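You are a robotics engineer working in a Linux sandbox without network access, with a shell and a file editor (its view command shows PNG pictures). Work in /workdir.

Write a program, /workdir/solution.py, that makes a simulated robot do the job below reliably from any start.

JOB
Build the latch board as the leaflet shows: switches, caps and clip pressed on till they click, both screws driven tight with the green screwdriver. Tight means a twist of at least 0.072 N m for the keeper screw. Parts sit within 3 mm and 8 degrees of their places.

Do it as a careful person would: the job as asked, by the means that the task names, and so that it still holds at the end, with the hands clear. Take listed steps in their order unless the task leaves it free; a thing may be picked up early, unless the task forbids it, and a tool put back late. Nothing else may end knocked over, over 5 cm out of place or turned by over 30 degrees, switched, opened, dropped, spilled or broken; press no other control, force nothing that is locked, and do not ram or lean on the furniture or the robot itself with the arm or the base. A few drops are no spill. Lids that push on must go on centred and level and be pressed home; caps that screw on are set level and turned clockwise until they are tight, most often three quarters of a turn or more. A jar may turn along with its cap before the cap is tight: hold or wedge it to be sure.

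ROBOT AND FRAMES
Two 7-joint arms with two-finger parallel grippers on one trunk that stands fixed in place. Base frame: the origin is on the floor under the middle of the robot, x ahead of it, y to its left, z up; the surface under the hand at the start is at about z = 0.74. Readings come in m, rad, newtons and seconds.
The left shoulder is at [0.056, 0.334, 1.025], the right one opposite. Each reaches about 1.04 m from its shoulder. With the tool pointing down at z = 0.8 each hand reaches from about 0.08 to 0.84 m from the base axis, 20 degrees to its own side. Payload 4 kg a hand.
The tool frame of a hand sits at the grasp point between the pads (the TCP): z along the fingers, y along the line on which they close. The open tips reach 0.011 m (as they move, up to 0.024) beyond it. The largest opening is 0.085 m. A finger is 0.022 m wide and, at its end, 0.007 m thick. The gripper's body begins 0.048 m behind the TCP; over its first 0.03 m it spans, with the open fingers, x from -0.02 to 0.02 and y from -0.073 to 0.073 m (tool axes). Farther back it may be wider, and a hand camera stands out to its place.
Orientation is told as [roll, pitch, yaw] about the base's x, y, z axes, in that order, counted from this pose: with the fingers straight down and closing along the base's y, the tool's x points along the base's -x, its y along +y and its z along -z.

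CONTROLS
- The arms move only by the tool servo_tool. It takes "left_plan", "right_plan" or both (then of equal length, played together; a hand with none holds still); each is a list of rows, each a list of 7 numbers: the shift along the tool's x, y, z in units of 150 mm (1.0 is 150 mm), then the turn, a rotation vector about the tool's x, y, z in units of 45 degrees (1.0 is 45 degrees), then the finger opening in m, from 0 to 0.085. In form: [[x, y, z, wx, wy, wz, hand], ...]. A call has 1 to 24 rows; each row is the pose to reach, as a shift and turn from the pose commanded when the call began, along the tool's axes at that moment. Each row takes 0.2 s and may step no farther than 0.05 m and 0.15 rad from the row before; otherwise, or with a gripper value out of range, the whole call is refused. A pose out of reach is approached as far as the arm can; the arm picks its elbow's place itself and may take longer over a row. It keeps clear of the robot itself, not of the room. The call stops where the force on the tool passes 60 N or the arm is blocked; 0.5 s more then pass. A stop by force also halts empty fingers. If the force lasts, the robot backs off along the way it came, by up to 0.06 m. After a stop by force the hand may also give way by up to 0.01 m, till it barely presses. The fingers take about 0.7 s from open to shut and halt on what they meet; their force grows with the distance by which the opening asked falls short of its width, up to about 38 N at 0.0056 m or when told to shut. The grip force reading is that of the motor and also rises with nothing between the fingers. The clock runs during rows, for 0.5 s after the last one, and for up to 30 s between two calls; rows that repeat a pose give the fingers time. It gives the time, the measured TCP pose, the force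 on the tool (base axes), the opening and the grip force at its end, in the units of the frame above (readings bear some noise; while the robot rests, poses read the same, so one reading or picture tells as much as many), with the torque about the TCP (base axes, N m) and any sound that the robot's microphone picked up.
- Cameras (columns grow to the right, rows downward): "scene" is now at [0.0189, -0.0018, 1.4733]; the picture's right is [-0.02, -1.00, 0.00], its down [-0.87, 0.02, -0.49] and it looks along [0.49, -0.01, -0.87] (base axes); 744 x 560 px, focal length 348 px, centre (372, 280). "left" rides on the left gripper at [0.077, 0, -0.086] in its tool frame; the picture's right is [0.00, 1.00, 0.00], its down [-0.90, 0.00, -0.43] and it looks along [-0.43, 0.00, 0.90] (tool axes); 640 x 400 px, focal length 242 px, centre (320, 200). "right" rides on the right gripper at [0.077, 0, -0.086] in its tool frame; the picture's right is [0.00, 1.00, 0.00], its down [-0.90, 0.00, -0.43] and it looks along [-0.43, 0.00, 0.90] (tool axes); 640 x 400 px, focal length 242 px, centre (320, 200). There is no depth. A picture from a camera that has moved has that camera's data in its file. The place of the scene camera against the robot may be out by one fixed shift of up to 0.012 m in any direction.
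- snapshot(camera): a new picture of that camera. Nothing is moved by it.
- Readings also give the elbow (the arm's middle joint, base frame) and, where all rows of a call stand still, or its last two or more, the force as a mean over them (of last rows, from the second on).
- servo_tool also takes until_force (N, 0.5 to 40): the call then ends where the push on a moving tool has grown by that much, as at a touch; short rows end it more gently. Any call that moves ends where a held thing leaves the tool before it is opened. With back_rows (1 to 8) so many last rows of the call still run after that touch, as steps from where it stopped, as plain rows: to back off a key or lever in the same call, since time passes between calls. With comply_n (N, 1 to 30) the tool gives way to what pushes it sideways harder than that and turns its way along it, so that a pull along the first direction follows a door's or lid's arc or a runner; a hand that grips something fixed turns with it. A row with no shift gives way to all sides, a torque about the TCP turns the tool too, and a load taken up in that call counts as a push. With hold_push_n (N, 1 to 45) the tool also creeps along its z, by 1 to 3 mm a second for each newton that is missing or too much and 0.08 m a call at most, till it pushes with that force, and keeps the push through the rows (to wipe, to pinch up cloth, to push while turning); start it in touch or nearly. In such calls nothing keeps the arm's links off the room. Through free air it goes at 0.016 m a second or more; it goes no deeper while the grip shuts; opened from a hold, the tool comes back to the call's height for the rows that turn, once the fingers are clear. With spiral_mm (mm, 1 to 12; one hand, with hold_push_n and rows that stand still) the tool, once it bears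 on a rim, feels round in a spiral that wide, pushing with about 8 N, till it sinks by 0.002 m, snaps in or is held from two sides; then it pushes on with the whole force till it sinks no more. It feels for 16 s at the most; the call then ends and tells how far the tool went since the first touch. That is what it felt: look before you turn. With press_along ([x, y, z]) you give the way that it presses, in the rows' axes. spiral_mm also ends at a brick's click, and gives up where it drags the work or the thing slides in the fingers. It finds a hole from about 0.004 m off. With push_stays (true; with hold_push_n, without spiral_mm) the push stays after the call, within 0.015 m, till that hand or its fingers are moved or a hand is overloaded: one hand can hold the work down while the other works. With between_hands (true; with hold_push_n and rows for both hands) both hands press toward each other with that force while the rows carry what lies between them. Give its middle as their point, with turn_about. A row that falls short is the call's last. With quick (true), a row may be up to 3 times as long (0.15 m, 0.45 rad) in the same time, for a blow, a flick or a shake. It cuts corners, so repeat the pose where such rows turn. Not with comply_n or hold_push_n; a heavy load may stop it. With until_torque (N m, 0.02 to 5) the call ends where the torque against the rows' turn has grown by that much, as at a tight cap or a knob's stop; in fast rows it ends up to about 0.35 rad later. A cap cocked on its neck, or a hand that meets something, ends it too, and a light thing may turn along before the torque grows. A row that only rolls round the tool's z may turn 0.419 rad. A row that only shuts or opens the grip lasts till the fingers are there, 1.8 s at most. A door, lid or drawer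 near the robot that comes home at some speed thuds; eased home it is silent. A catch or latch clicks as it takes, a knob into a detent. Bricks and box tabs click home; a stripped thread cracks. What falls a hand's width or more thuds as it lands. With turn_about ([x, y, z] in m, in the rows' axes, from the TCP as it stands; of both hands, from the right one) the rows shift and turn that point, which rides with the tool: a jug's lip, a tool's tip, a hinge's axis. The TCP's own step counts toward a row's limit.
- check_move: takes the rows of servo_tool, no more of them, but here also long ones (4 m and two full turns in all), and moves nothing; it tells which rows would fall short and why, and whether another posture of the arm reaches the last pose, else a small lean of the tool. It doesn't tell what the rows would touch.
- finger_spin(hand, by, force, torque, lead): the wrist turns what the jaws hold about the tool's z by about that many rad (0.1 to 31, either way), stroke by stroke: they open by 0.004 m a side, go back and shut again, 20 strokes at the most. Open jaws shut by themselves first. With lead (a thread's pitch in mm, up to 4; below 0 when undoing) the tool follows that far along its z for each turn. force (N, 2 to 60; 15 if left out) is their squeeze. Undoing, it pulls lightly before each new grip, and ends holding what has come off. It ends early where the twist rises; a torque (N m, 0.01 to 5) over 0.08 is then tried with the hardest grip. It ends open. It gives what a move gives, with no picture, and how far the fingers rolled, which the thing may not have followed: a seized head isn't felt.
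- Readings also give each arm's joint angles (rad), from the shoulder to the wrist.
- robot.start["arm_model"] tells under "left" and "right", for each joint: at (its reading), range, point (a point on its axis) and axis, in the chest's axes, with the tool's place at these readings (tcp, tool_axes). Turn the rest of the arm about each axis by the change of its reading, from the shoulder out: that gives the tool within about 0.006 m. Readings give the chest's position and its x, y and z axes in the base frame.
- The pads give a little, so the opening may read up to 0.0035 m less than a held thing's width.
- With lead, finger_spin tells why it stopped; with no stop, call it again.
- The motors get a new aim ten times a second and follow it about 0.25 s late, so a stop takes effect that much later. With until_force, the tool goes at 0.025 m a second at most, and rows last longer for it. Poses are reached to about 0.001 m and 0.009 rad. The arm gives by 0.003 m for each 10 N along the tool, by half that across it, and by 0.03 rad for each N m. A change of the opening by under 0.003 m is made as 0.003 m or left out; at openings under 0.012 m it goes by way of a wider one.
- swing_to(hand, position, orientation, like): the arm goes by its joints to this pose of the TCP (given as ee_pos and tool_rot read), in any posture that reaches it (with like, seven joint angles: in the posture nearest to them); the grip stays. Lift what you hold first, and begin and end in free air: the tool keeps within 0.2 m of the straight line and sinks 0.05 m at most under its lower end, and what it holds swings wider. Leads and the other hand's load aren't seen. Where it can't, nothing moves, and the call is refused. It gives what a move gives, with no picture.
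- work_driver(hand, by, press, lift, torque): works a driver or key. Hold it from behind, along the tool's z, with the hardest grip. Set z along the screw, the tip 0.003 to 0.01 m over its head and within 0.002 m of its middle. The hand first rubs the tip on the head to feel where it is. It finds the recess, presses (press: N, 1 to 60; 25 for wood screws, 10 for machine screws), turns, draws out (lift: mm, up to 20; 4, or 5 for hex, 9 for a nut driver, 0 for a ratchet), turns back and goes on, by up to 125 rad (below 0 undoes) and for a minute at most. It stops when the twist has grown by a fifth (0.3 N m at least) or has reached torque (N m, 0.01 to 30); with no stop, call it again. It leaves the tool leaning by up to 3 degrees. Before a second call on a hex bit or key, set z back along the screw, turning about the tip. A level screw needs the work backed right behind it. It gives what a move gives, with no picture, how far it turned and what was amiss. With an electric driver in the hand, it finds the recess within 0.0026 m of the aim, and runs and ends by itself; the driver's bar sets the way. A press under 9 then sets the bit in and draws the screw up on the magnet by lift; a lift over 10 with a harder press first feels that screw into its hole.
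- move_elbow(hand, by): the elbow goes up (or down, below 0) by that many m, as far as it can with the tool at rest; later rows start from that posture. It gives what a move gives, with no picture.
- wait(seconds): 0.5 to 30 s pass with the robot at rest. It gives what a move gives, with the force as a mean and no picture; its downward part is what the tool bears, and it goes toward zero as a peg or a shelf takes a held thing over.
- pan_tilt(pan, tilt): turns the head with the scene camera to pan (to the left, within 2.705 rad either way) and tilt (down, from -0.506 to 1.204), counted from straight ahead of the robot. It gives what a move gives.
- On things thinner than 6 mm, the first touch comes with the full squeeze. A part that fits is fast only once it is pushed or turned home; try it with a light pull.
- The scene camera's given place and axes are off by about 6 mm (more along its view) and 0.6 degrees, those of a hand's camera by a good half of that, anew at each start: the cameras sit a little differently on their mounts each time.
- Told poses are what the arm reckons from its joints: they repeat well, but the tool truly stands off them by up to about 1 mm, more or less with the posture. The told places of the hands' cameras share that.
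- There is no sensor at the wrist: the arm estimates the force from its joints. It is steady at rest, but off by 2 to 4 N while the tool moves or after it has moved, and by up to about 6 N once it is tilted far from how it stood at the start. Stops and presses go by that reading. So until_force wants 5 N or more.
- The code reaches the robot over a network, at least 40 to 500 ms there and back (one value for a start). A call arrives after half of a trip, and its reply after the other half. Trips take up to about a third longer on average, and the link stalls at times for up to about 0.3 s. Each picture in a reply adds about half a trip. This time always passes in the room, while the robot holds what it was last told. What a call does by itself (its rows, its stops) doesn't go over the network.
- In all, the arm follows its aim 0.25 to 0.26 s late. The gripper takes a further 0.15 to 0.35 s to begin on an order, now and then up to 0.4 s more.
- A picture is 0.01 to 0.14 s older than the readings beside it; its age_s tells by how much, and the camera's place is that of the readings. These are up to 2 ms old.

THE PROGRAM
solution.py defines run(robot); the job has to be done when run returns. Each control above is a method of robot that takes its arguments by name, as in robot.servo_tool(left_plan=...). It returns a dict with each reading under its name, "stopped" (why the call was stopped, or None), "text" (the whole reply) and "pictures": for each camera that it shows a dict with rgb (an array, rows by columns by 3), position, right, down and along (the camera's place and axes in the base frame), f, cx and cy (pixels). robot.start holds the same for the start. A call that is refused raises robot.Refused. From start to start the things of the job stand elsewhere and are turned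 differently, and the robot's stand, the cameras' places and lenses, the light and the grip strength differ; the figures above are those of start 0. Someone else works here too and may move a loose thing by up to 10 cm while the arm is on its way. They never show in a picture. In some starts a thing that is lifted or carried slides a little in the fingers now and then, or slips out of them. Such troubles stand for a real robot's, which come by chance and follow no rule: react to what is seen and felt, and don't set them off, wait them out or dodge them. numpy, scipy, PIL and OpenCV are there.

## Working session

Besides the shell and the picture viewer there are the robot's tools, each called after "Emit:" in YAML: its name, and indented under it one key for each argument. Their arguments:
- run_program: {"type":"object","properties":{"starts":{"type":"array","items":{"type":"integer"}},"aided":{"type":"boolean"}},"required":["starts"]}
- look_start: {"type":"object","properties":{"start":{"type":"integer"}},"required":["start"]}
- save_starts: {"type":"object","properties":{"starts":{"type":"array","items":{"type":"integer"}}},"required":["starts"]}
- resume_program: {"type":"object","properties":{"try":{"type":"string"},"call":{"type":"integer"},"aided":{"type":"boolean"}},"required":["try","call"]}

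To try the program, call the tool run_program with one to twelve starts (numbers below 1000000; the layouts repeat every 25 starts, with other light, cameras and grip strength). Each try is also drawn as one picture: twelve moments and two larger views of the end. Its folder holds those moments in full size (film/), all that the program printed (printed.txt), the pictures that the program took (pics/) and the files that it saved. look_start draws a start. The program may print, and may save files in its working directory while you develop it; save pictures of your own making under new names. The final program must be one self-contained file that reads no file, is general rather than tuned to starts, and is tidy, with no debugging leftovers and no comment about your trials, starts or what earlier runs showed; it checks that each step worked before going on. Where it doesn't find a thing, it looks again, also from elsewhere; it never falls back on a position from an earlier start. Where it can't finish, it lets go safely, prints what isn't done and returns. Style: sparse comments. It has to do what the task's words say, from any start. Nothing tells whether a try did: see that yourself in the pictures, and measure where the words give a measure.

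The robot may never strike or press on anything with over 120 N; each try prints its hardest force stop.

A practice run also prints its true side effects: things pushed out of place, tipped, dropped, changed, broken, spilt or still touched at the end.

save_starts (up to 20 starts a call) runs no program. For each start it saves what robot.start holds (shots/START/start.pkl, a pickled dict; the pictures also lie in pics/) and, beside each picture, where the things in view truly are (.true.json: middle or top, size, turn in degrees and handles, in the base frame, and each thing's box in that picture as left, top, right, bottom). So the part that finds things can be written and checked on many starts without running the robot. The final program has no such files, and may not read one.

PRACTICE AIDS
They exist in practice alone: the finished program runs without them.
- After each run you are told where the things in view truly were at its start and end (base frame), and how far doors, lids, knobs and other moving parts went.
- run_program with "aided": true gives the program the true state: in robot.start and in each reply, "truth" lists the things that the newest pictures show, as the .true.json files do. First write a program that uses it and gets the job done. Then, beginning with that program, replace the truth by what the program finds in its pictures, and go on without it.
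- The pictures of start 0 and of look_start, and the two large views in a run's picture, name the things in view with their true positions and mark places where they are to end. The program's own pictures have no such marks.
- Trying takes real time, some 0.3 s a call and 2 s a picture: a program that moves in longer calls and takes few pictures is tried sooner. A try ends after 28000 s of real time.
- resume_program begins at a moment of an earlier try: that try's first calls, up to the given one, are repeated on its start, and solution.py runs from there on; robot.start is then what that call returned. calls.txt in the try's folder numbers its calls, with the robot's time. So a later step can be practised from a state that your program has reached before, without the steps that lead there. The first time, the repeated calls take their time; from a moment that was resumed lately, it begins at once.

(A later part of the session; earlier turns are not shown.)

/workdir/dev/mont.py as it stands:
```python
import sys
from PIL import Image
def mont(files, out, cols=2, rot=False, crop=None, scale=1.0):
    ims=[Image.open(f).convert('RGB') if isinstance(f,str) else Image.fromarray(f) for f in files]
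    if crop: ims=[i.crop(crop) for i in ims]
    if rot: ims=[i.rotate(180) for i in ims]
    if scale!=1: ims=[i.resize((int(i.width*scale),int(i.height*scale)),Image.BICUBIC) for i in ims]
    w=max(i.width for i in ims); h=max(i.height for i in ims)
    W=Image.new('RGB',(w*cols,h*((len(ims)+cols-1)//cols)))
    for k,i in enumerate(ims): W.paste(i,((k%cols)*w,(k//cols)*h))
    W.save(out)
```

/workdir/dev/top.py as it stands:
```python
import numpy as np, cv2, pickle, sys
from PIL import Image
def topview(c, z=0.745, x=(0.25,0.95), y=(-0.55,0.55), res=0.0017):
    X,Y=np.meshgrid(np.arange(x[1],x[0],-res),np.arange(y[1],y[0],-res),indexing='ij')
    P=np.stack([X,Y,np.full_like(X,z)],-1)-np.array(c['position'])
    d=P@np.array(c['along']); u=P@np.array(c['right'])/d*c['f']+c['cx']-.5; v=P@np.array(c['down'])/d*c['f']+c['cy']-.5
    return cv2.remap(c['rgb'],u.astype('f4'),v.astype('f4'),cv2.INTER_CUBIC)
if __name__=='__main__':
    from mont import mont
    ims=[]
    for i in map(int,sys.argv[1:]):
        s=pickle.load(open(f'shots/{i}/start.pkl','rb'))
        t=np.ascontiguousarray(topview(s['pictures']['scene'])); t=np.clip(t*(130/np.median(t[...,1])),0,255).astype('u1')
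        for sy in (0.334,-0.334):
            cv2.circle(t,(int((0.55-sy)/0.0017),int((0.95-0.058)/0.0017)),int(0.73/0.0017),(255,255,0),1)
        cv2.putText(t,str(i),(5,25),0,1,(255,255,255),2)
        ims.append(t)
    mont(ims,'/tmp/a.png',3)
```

View /tmp/a.png

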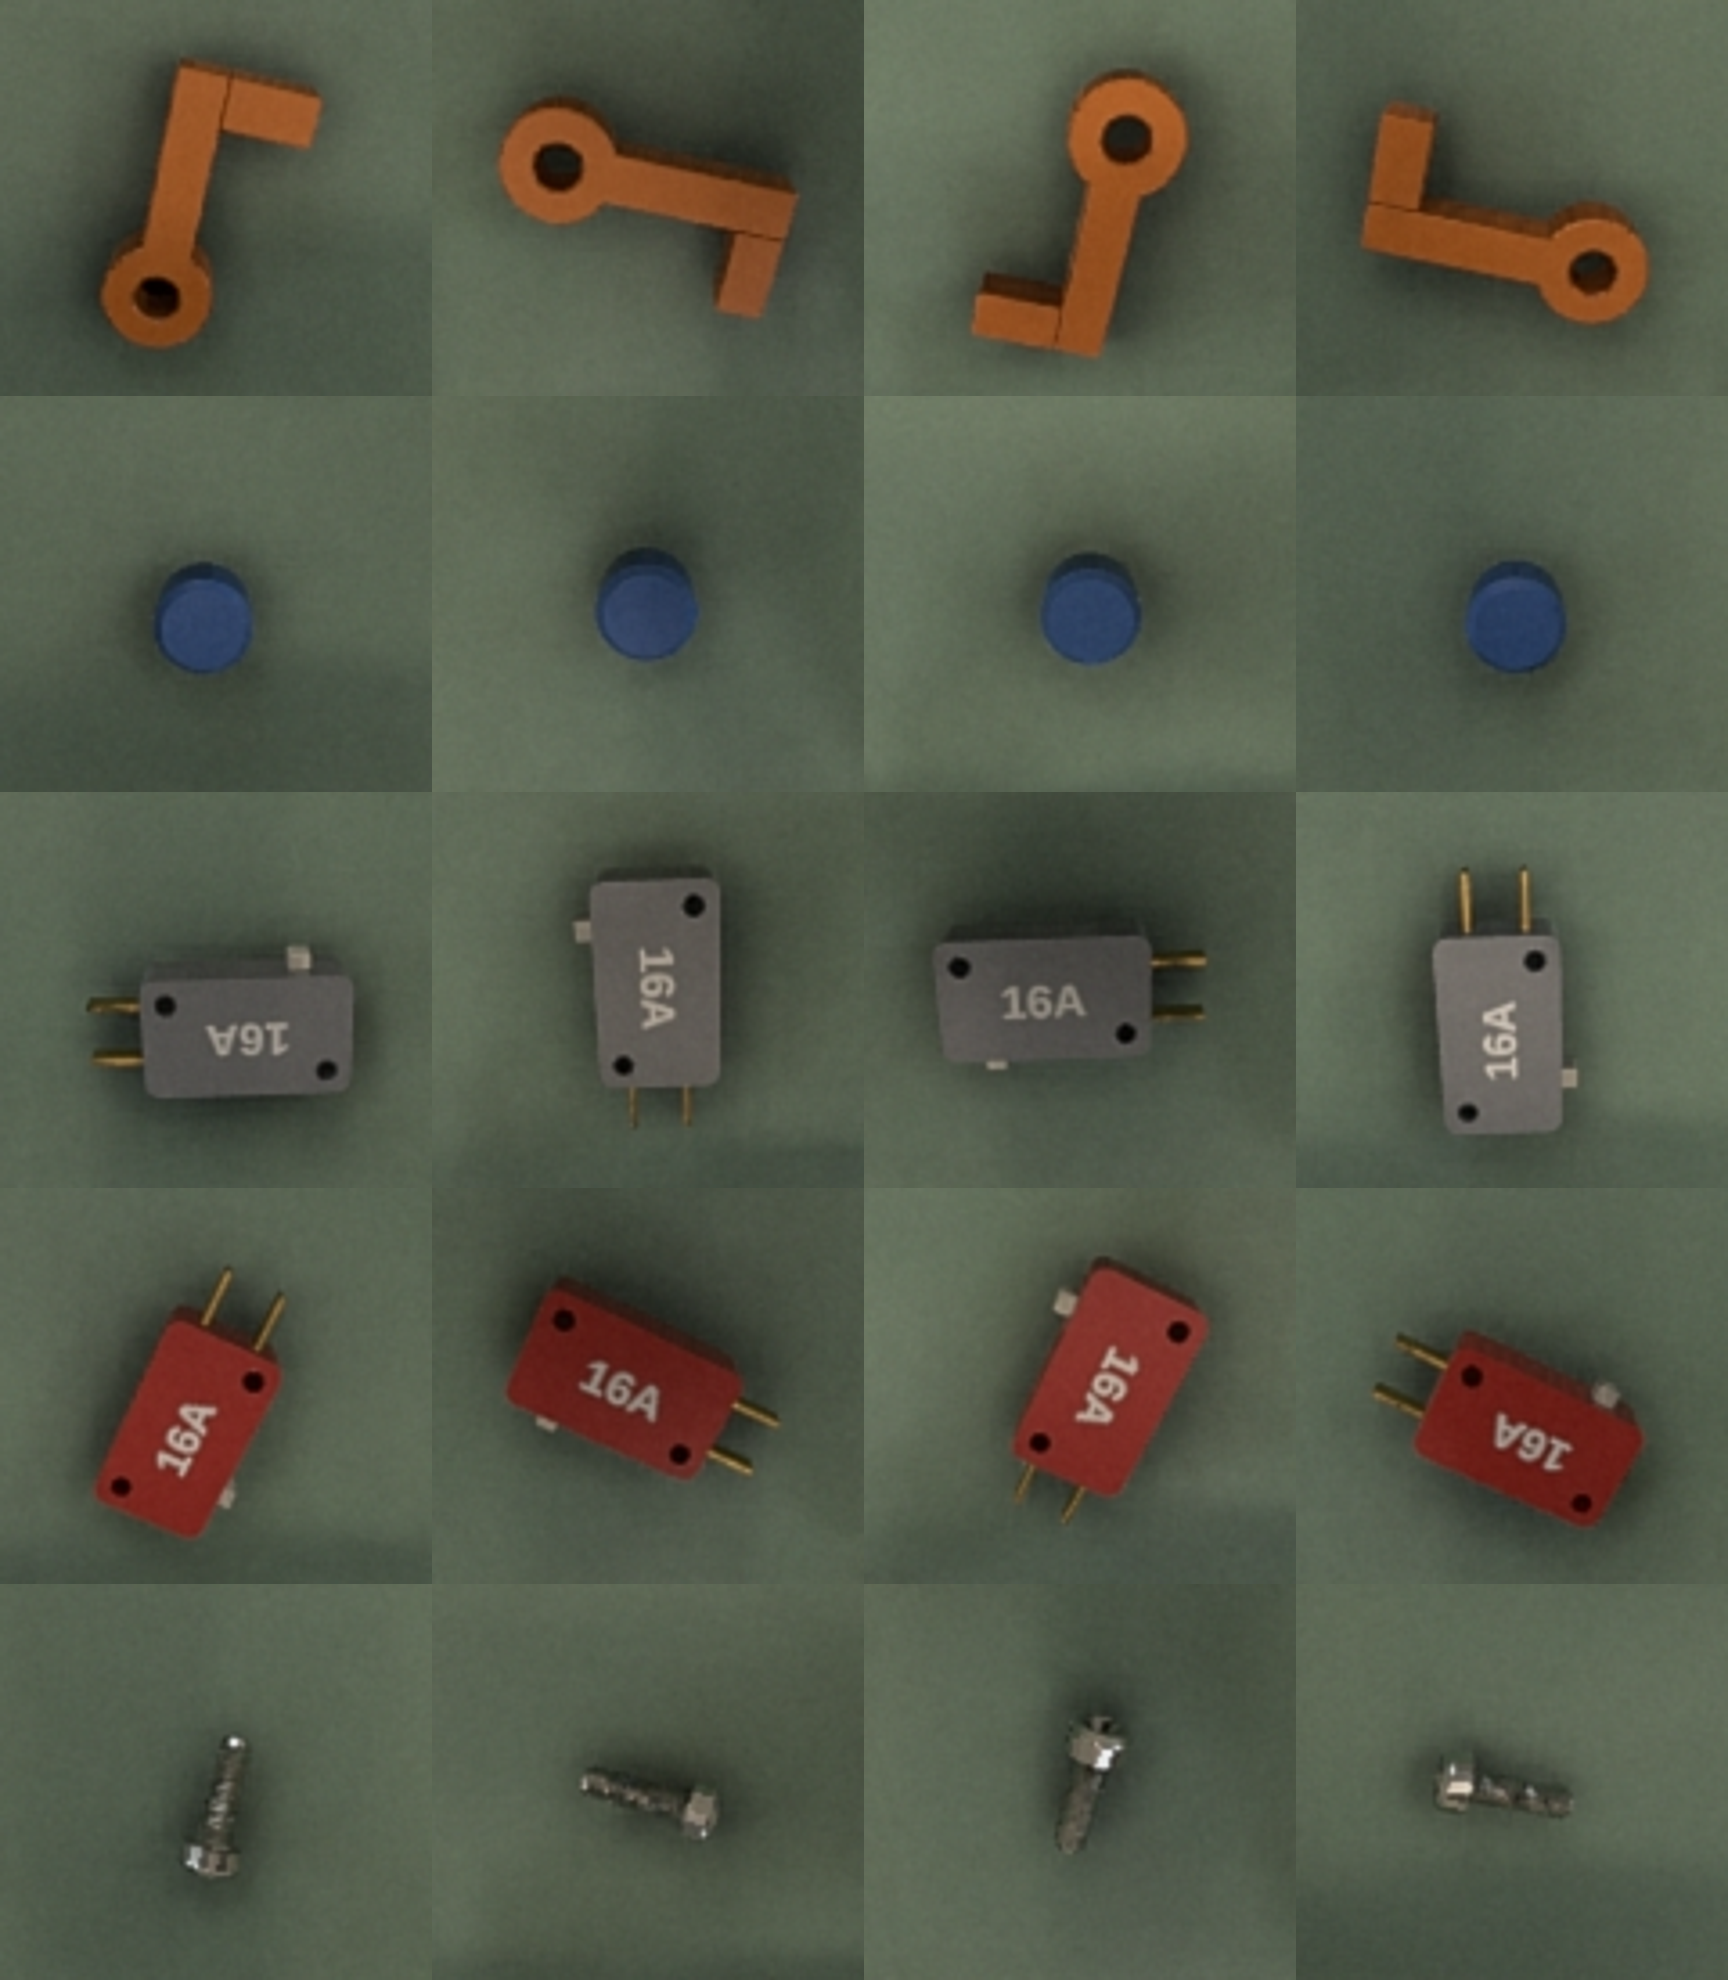

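View /tmp/b.png

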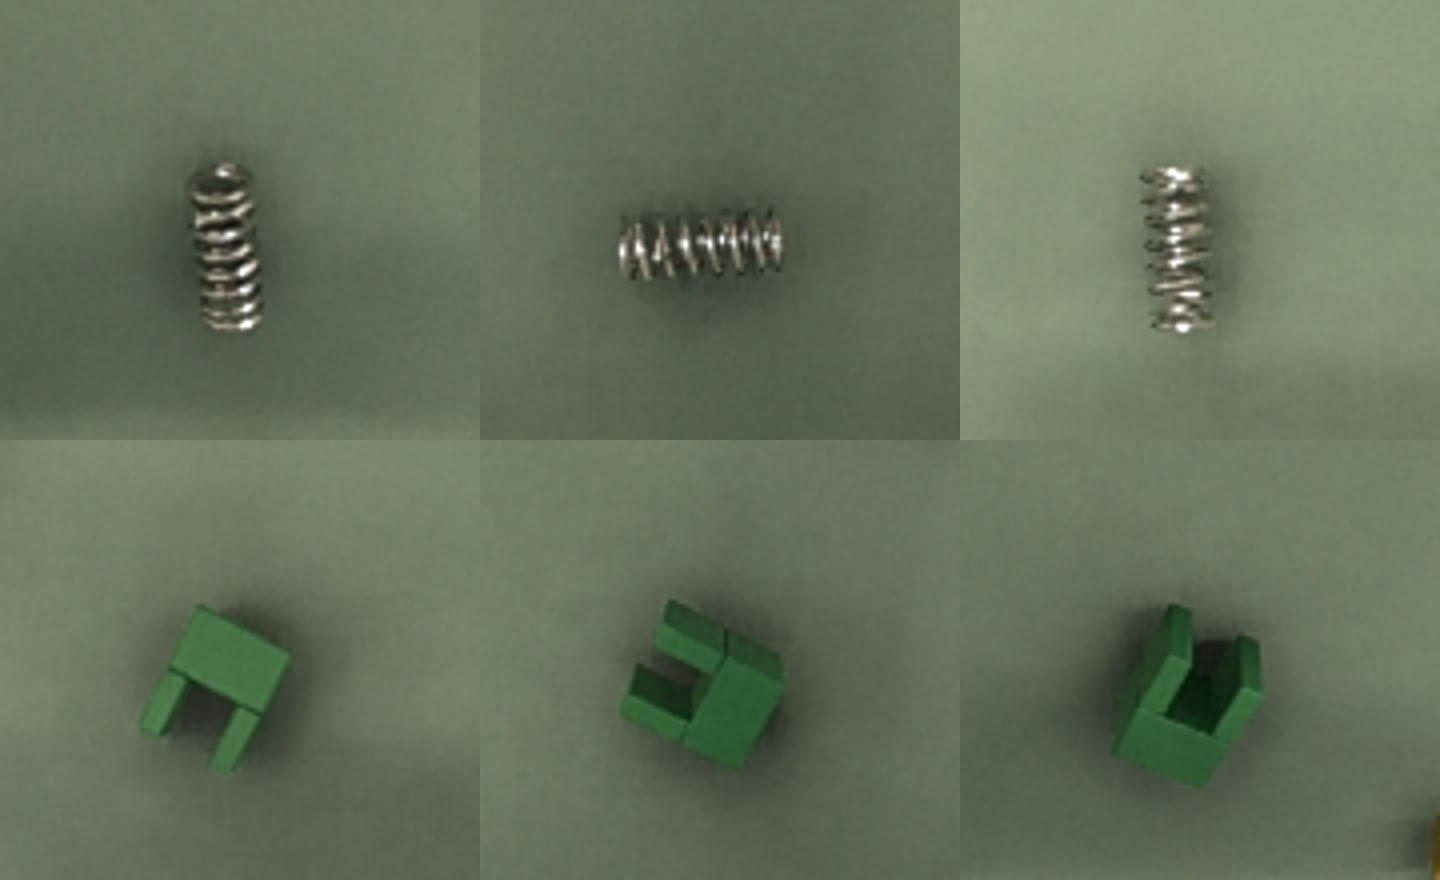

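View /tmp/c.png

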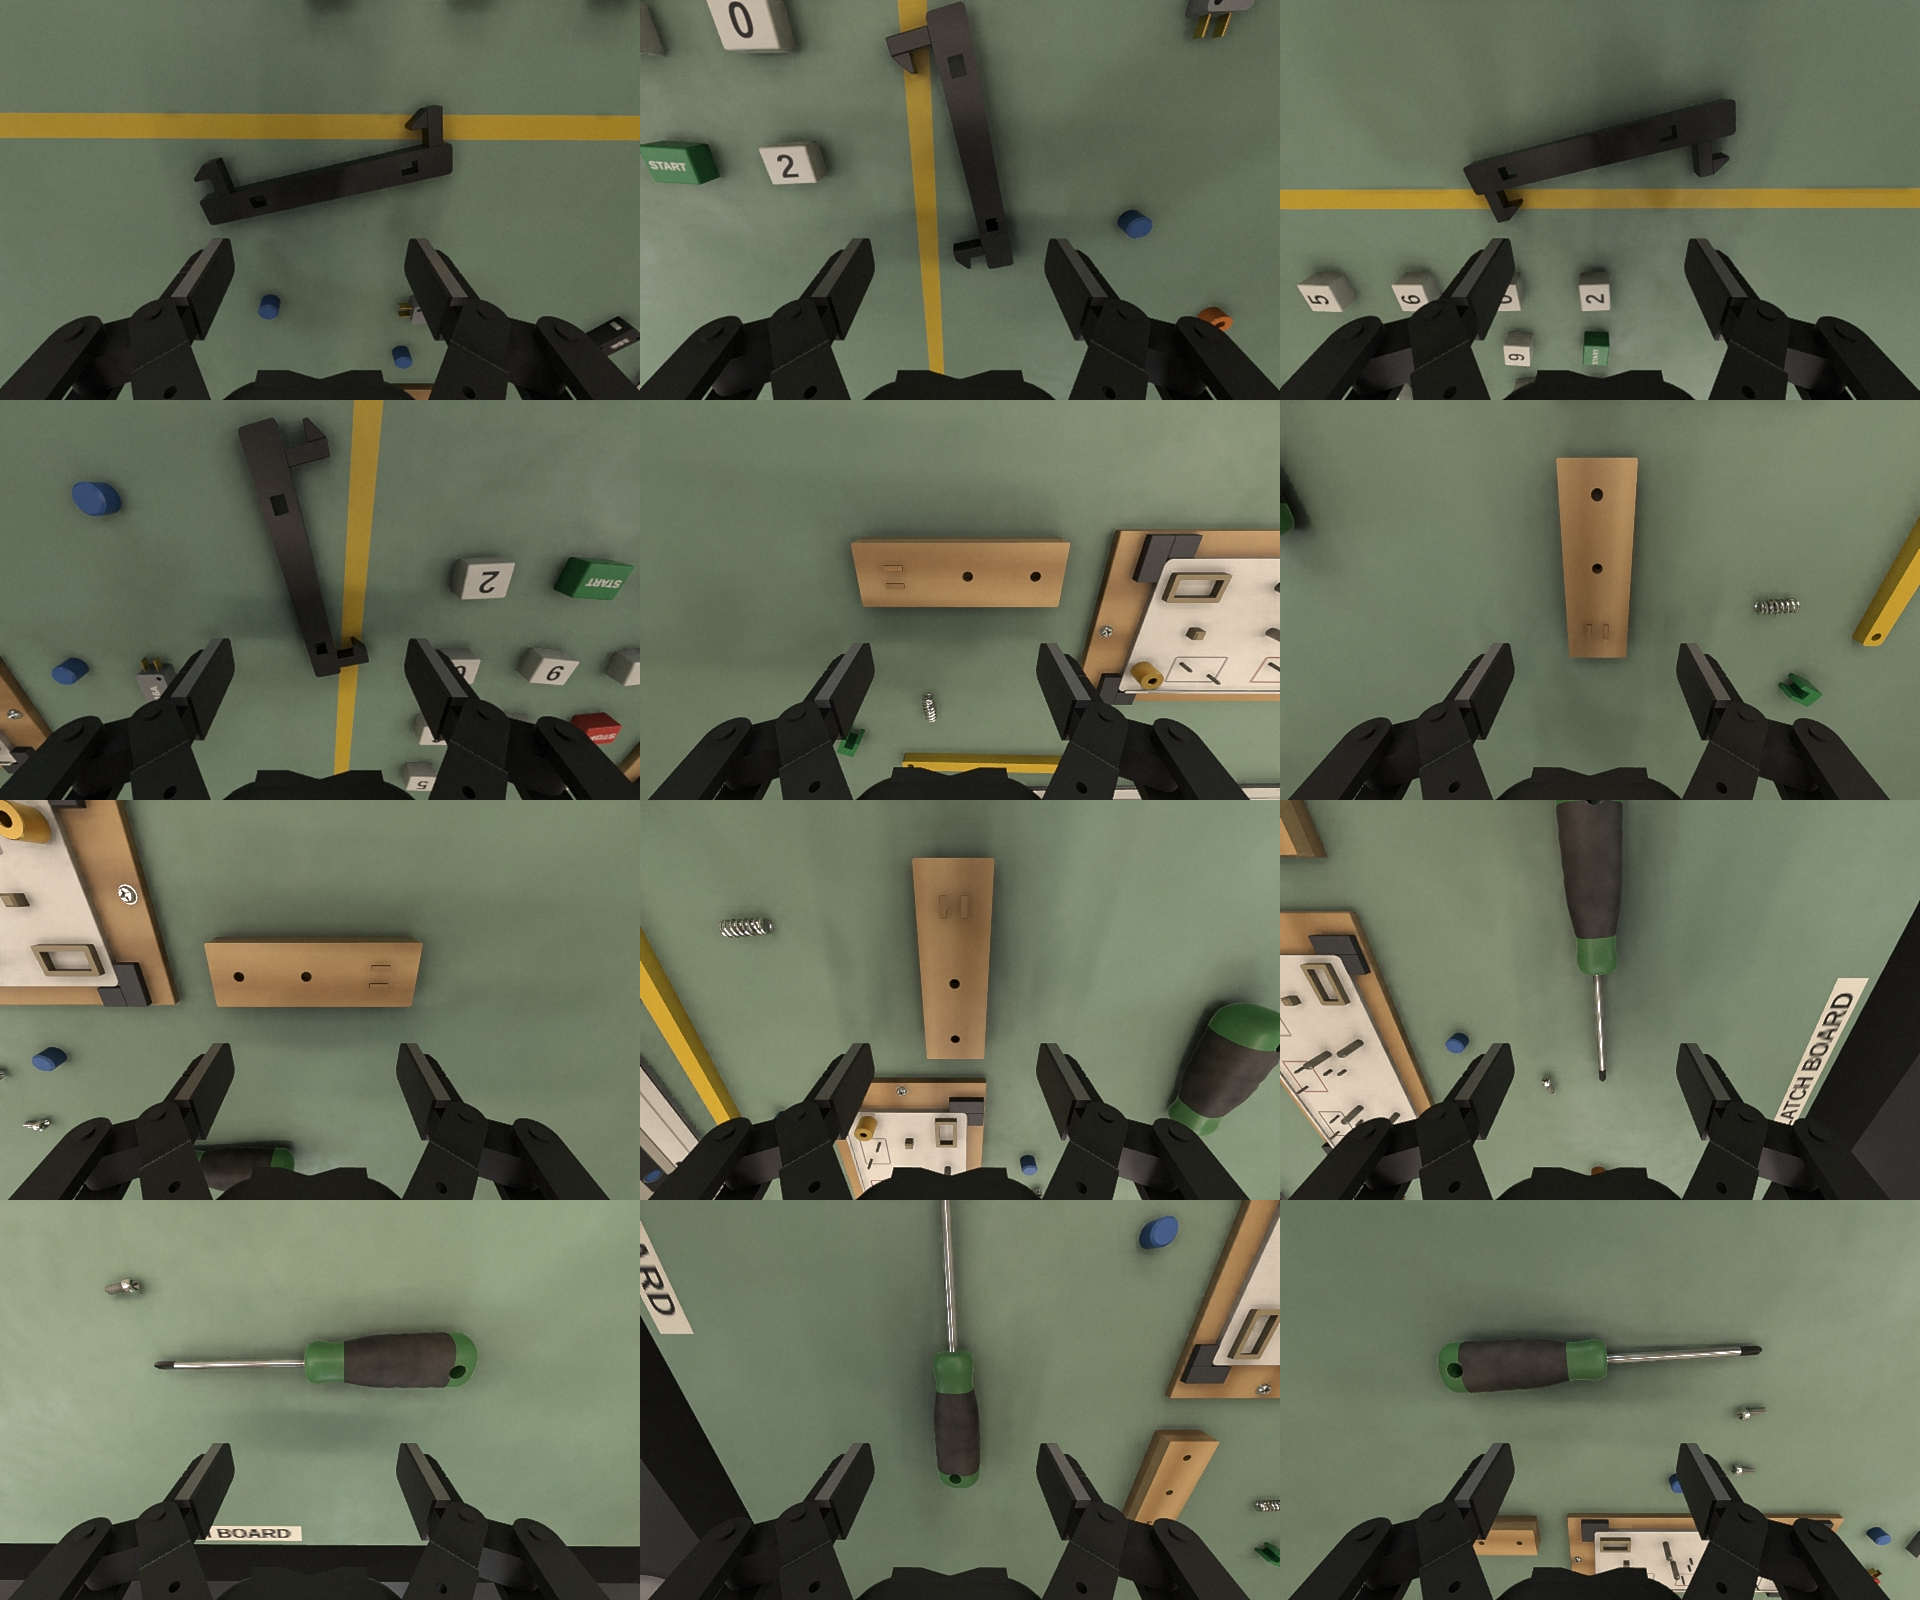

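```bash
cd /workdir; python3 - <<'EOF'
import sys; sys.path.insert(0,'dev')
from mont import mont
import pickle, numpy as np
o=pickle.load(open('runs/003_start0/e2.pkl','rb'))
def crop(k,box): 
    return (np.clip((o[k]['pic']['rgb'][box[1]:box[3],box[0]:box[2]]/255.)**0.6,0,1)*255).astype('u1')
mont([crop(k,(170,215,470,400)) for k in (0,2,4,5)],'/tmp/a.png',2,False,scale=3)
print([(k,e['w']) for k,e in enumerate(o) if e['tag']=='fing'])
mont([o[k]['pic']['rgb'] for k in (30,32,33,35)],'/tmp/b.png',2,False,scale=1.4)
EOF
```

```text
[(0, 0.0853), (1, 0.0604), (2, 0.0404), (3, 0.0252), (4, 0.0152), (5, 0.0), (38, 0.0853), (39, 0.0604), (40, 0.0404), (41, 0.0252), (42, 0.0152), (43, 0.0)]
```

View /tmp/a.png

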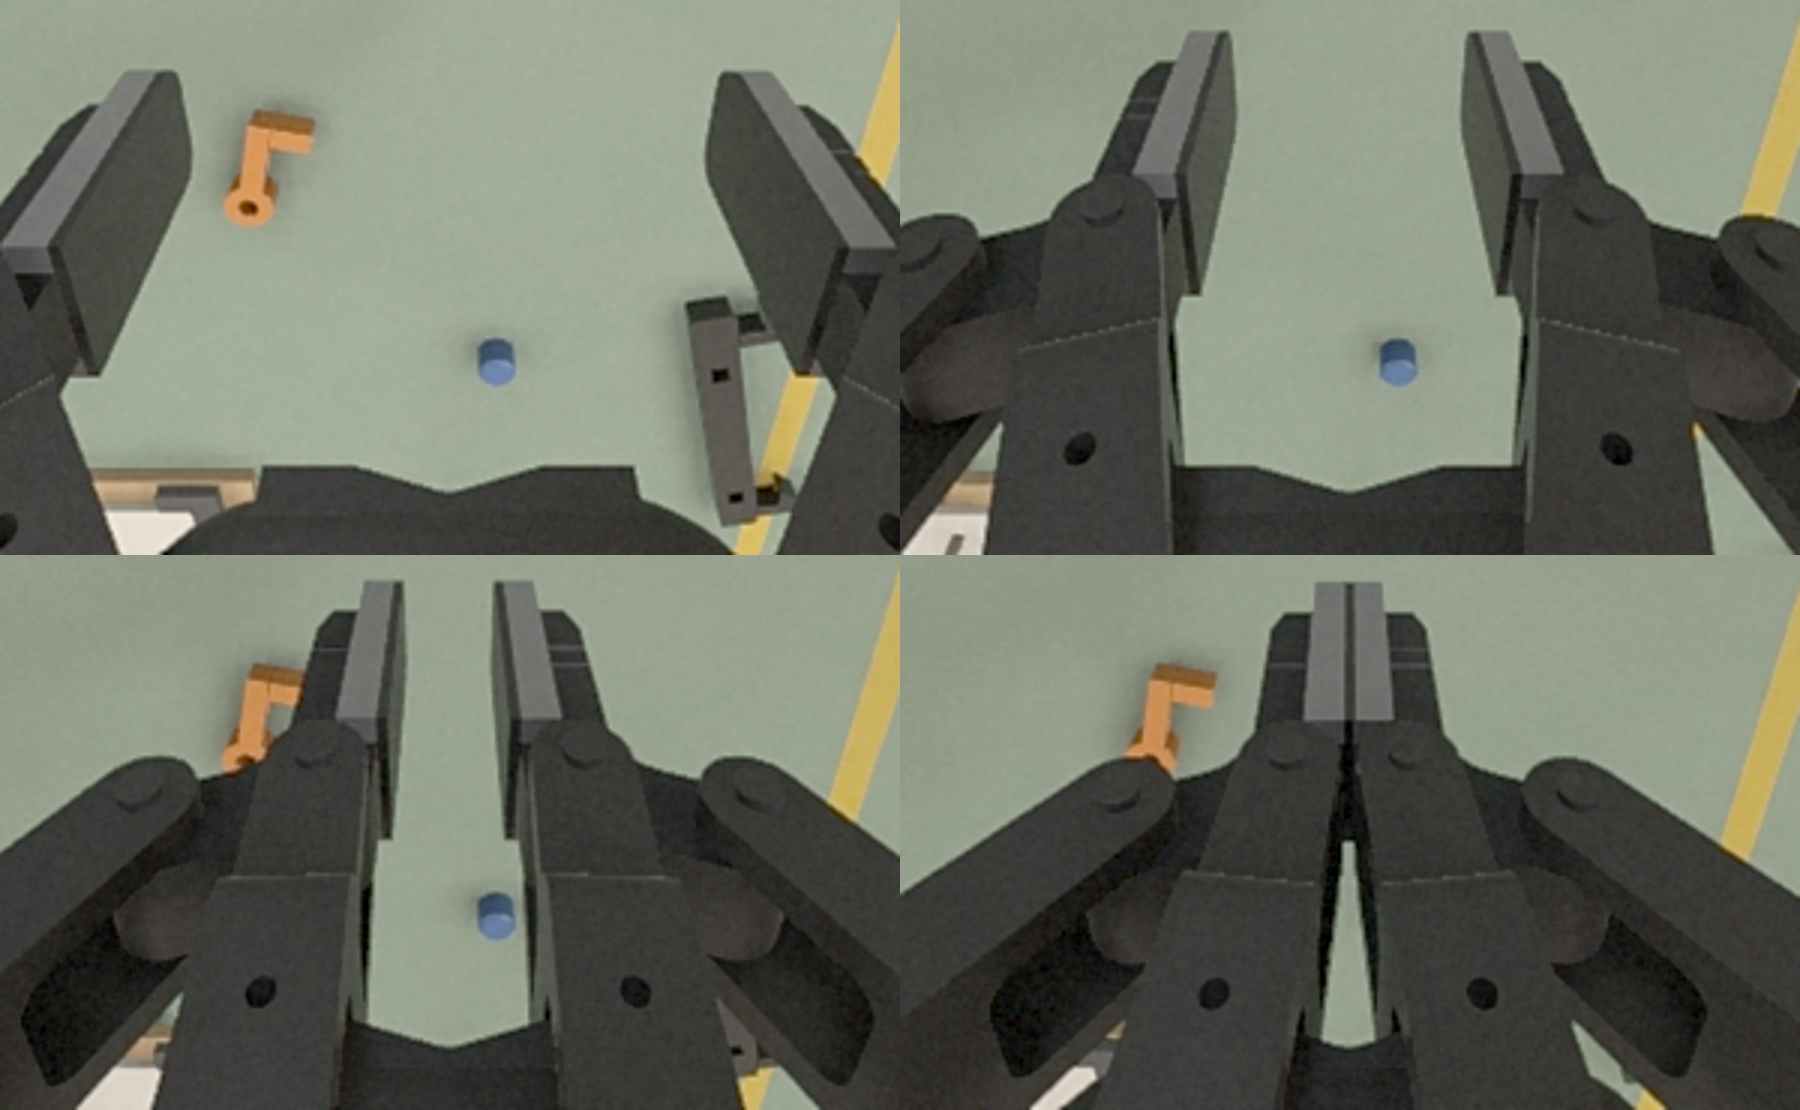

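View /tmp/b.png

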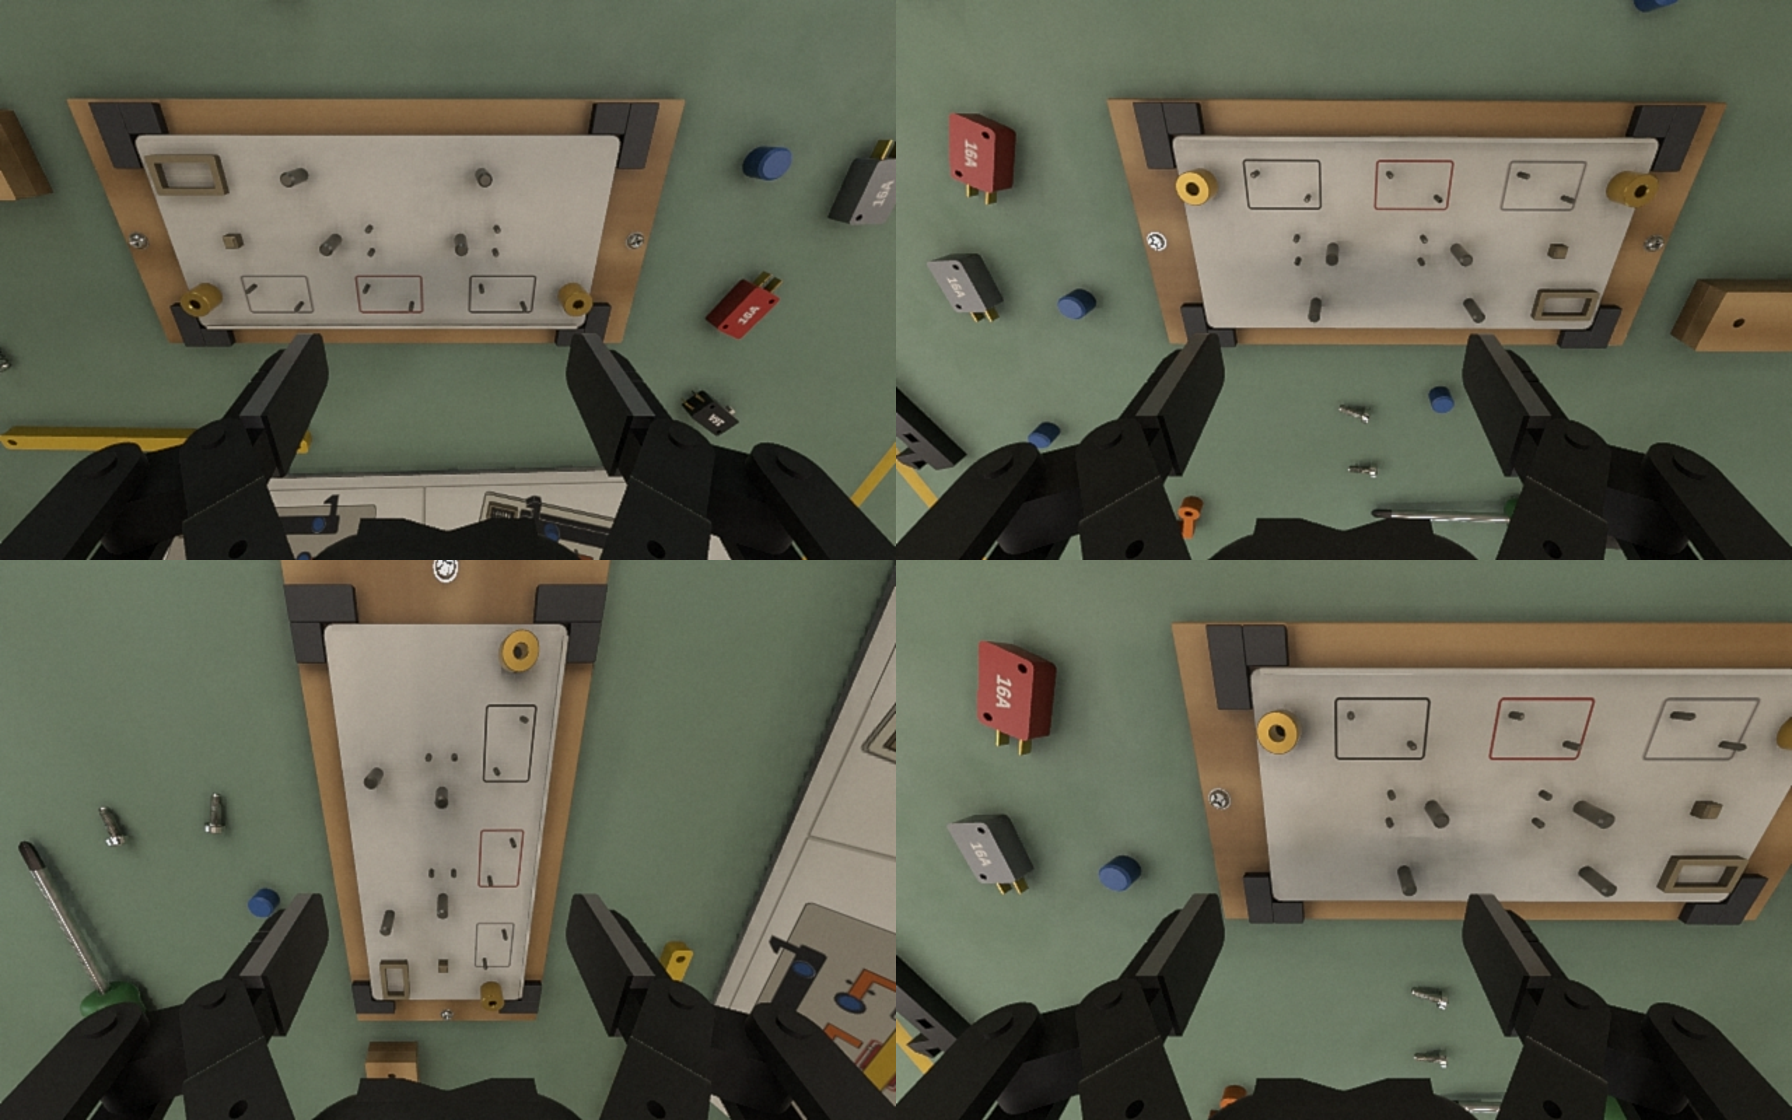

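```bash
mkdir -p /workdir/src; cd /workdir; cat > src/00_head.py <<'EOF'
"""Builds the latch board: finds the parts, seats them in the leaflet's order and drives the two screws."""
import itertools

import cv2
import numpy as np
from scipy import ndimage
from scipy.spatial.transform import Rotation

MM = 0.001
DEG = np.pi / 180
EX, EY, EZ = np.eye(3)


# ---------------------------------------------------------------- poses (4 x 4 matrices)

def pose(p=(0, 0, 0), R=None):
    T = np.eye(4)
    T[:3, 3] = p
    if R is not None:
        T[:3, :3] = R
    return T


def rot(vector):
    return Rotation.from_rotvec(np.asarray(vector, float)).as_matrix()


def rotvec(R):
    return Rotation.from_matrix(R[:3, :3]).as_rotvec()


def turn(axis, angle):
    return pose(R=rot(np.asarray(axis, float) * angle))


def inv(T):
    return pose(-T[:3, :3].T @ T[:3, 3], T[:3, :3].T)


def apply(T, points):
    return np.asarray(points) @ T[:3, :3].T + T[:3, 3]


def shifted(T, d):
    return pose(T[:3, 3] + d, T[:3, :3])


def unit(v):
    v = np.asarray(v, float)
    return v / np.maximum(np.linalg.norm(v, axis=-1, keepdims=True), 1e-12)


def wrap(angle):
    return (angle + np.pi) % (2 * np.pi) - np.pi


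def dist(a, b):
    return float(np.linalg.norm(np.asarray(a) - b))
EOF
cat > src/10_shapes.py <<'EOF'


# ---------------------------------------------------------------- shapes (given in mm)

class Solid:
    """A convex body made of stacked rings of corners."""

    def __init__(self, rings, edges=True):
        self.rings = np.asarray(rings, float) * MM
        self.drawn = edges
        self.corners = self.rings.reshape(-1, 3)
        a, b = self.rings[:-1], self.rings[1:]
        self.sides = unit(np.cross(np.roll(b, -1, 1) - a, b - np.roll(a, -1, 1)))
        self.axis = unit(np.cross(self.rings[0, 1] - self.rings[0, 0], self.rings[0, 2] - self.rings[0, 1]))
        self.normals = np.vstack([self.sides.reshape(-1, 3), -self.axis, self.axis])
        self.offsets = (self.corners @ self.normals.T).max(0)

    def moved(self, T):
        return Solid(apply(T, self.rings) / MM, self.drawn)

    def depth(self, points):
        return (self.offsets - points @ self.normals.T).min(-1)

    def hides(self, eye, points):
        if np.linalg.norm(np.cross(unit(points - eye), self.corners.mean(0) - eye), axis=1).min() > \
                np.linalg.norm(np.ptp(self.corners, axis=0)):
            return np.zeros(len(points), bool)
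        rate = (points - eye) @ self.normals.T
        rate[np.abs(rate) < 1e-12] = 1e-12
        t = (self.offsets - self.normals @ eye) / rate
        return np.maximum(np.where(rate < 0, t, 0).max(1), 0) < np.minimum(np.where(rate > 0, t, 1).min(1), 1)

    def edges(self):
        k, n = self.rings.shape[:2]
        for i, j in itertools.product(range(k), range(n)):
            yield (self.rings[i, j], self.rings[i, (j + 1) % n],
                   self.sides[i - 1, j] if i else -self.axis, self.sides[i, j] if i < k - 1 else self.axis)
            if i < k - 1:
                yield self.rings[i, j], self.rings[i + 1, j], self.sides[i, j - 1], self.sides[i, j]


def oval(x, y, r, n=24):
    a = 2 * np.pi * (np.arange(n) + 0.5) / n
    return np.c_[x + r * np.cos(a), y + r * np.sin(a)]


def rect(x0, x1, y0, y1, r=0):
    corners = [(x1 - r, y1 - r), (x0 + r, y1 - r), (x0 + r, y0 + r), (x1 - r, y0 + r)]
    if not r:
        return np.array(corners, float)
    return np.array([(x + r * np.cos(a), y + r * np.sin(a)) for k, (x, y) in enumerate(corners)
                     for a in (k + np.arange(4) / 3) * np.pi / 2])


def level(outline, z):
    return np.c_[outline, np.full(len(outline), z)]


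def prism(outline, z0, z1, edges=True):
    return Solid([level(outline, z0), level(outline, z1)], edges)


def box(x0, x1, y0, y1, z0, z1, edges=True):
    return prism(rect(x0, x1, y0, y1), z0, z1, edges)


def lathe(profile, x=0, y=0, n=24):
    return Solid([level(oval(x, y, r, n), z) for z, r in profile])


def spread(a, b, gap):
    n = max(1, int(round(dist(a, b) / gap)))
    return a + np.outer((np.arange(n) + 0.5) / n, b - a), np.tile(unit(b - a), (n, 1))


class Shape:
    """Solids, plus marks: (loop, facing) for the rims of holes and for printed lines."""

    def __init__(self, solids, marks=(), gap=1.0):
        self.solids = solids
        self.corners = np.vstack([s.corners for s in solids])
        rows = []
        for solid in (s for s in solids if s.drawn):
            for a, b, n1, n2 in solid.edges():
                if n1 @ n2 < 0.9999:
                    p, t = spread(a, b, gap * MM)
                    rows.append(np.hstack([p, t, np.tile([*n1, *n2, solids.index(solid)], (len(p), 1))]))
        rows = np.vstack(rows)
        p, n1, n2 = rows[:, :3], rows[:, 6:9], rows[:, 9:12]
        sharp = np.sum(n1 * n2, 1) < 0.75
        buried = 0
        for step in (n1 + n2, n1 - n2, n2 - n1):
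            probe = p + 0.15 * MM * unit(np.where(sharp[:, None], step, n1 + n2))
            buried = buried + np.any([(s.depth(probe) > 0) & (rows[:, 12] != k) for k, s in enumerate(solids)], 0)
        rows = np.c_[rows[:, :12], sharp][buried % 2 == 0]
        lines = [rows]
        for loop, facing in marks:
            for a, b in zip(loop * MM, np.roll(loop, -1, 0) * MM):
                p, t = spread(a, b, gap * MM)
                lines.append(np.hstack([p, t, np.tile([*facing, *facing, 1], (len(p), 1))]))
        rows = np.vstack(lines)
        self.points, self.along, self.n1, self.n2 = (rows[:, k:k + 3] for k in (0, 3, 6, 9))
        self.sharp = rows[:, 12] > 0

    def hides(self, eye, points):
        points = points + 0.25 * MM * unit(eye - points)
        return np.any([s.hides(eye, points) for s in self.solids], 0)

    def outline(self, eye):
        """Indices of the edge points that show from this place."""
        view = unit(eye - self.points)
        f1, f2 = np.sum(view * self.n1, 1), np.sum(view * self.n2, 1)
        index = np.flatnonzero(((f1 > 0) != (f2 > 0)) | (self.sharp & (np.minimum(f1, f2) > 0)))
        lifted = self.points[index] + 0.05 * MM * unit(self.n1[index] + self.n2[index])
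        return index[~self.hides(eye, lifted)] if len(index) else index
EOF
cat > dev/lib.py <<'EOF'
import glob, sys, pickle
sys.path.insert(0,'/workdir/dev')
from mont import mont
def load(g, upto='99'):
    for f in sorted(glob.glob('/workdir/src/[0-9]*.py')):
        if f.split('/')[-1][:2]<=upto: exec(compile(open(f).read(),f,'exec'),g)
EOF
python3 - <<'EOF'
import sys; sys.path.insert(0,'dev')
from mont import mont
from top import topview
import pickle, numpy as np, cv2
o=pickle.load(open('runs/003_start0/e2.pkl','rb'))
ims=[]
for k in (30,32):
    t=np.ascontiguousarray(topview(o[k]['pic'],0.748,(0.575,0.715),(-0.07,0.21),0.00016))
    for x in range(-130,131,10):
        u=int((0.14+x/1000)/0.00016); cv2.line(t,(u,0),(u,12),(255,255,0)); cv2.putText(t,str(x),(u-10,28),0,0.45,(255,255,0))
    for y in range(-60,61,10):
        v=int((0.07-y/1000)/0.00016); cv2.line(t,(0,v),(12,v),(255,255,0)); cv2.putText(t,str(y),(14,v+4),0,0.45,(255,255,0))
    ims.append(t)
mont(ims,'/tmp/a.png',1)
EOF
```

```text
(no output)
```

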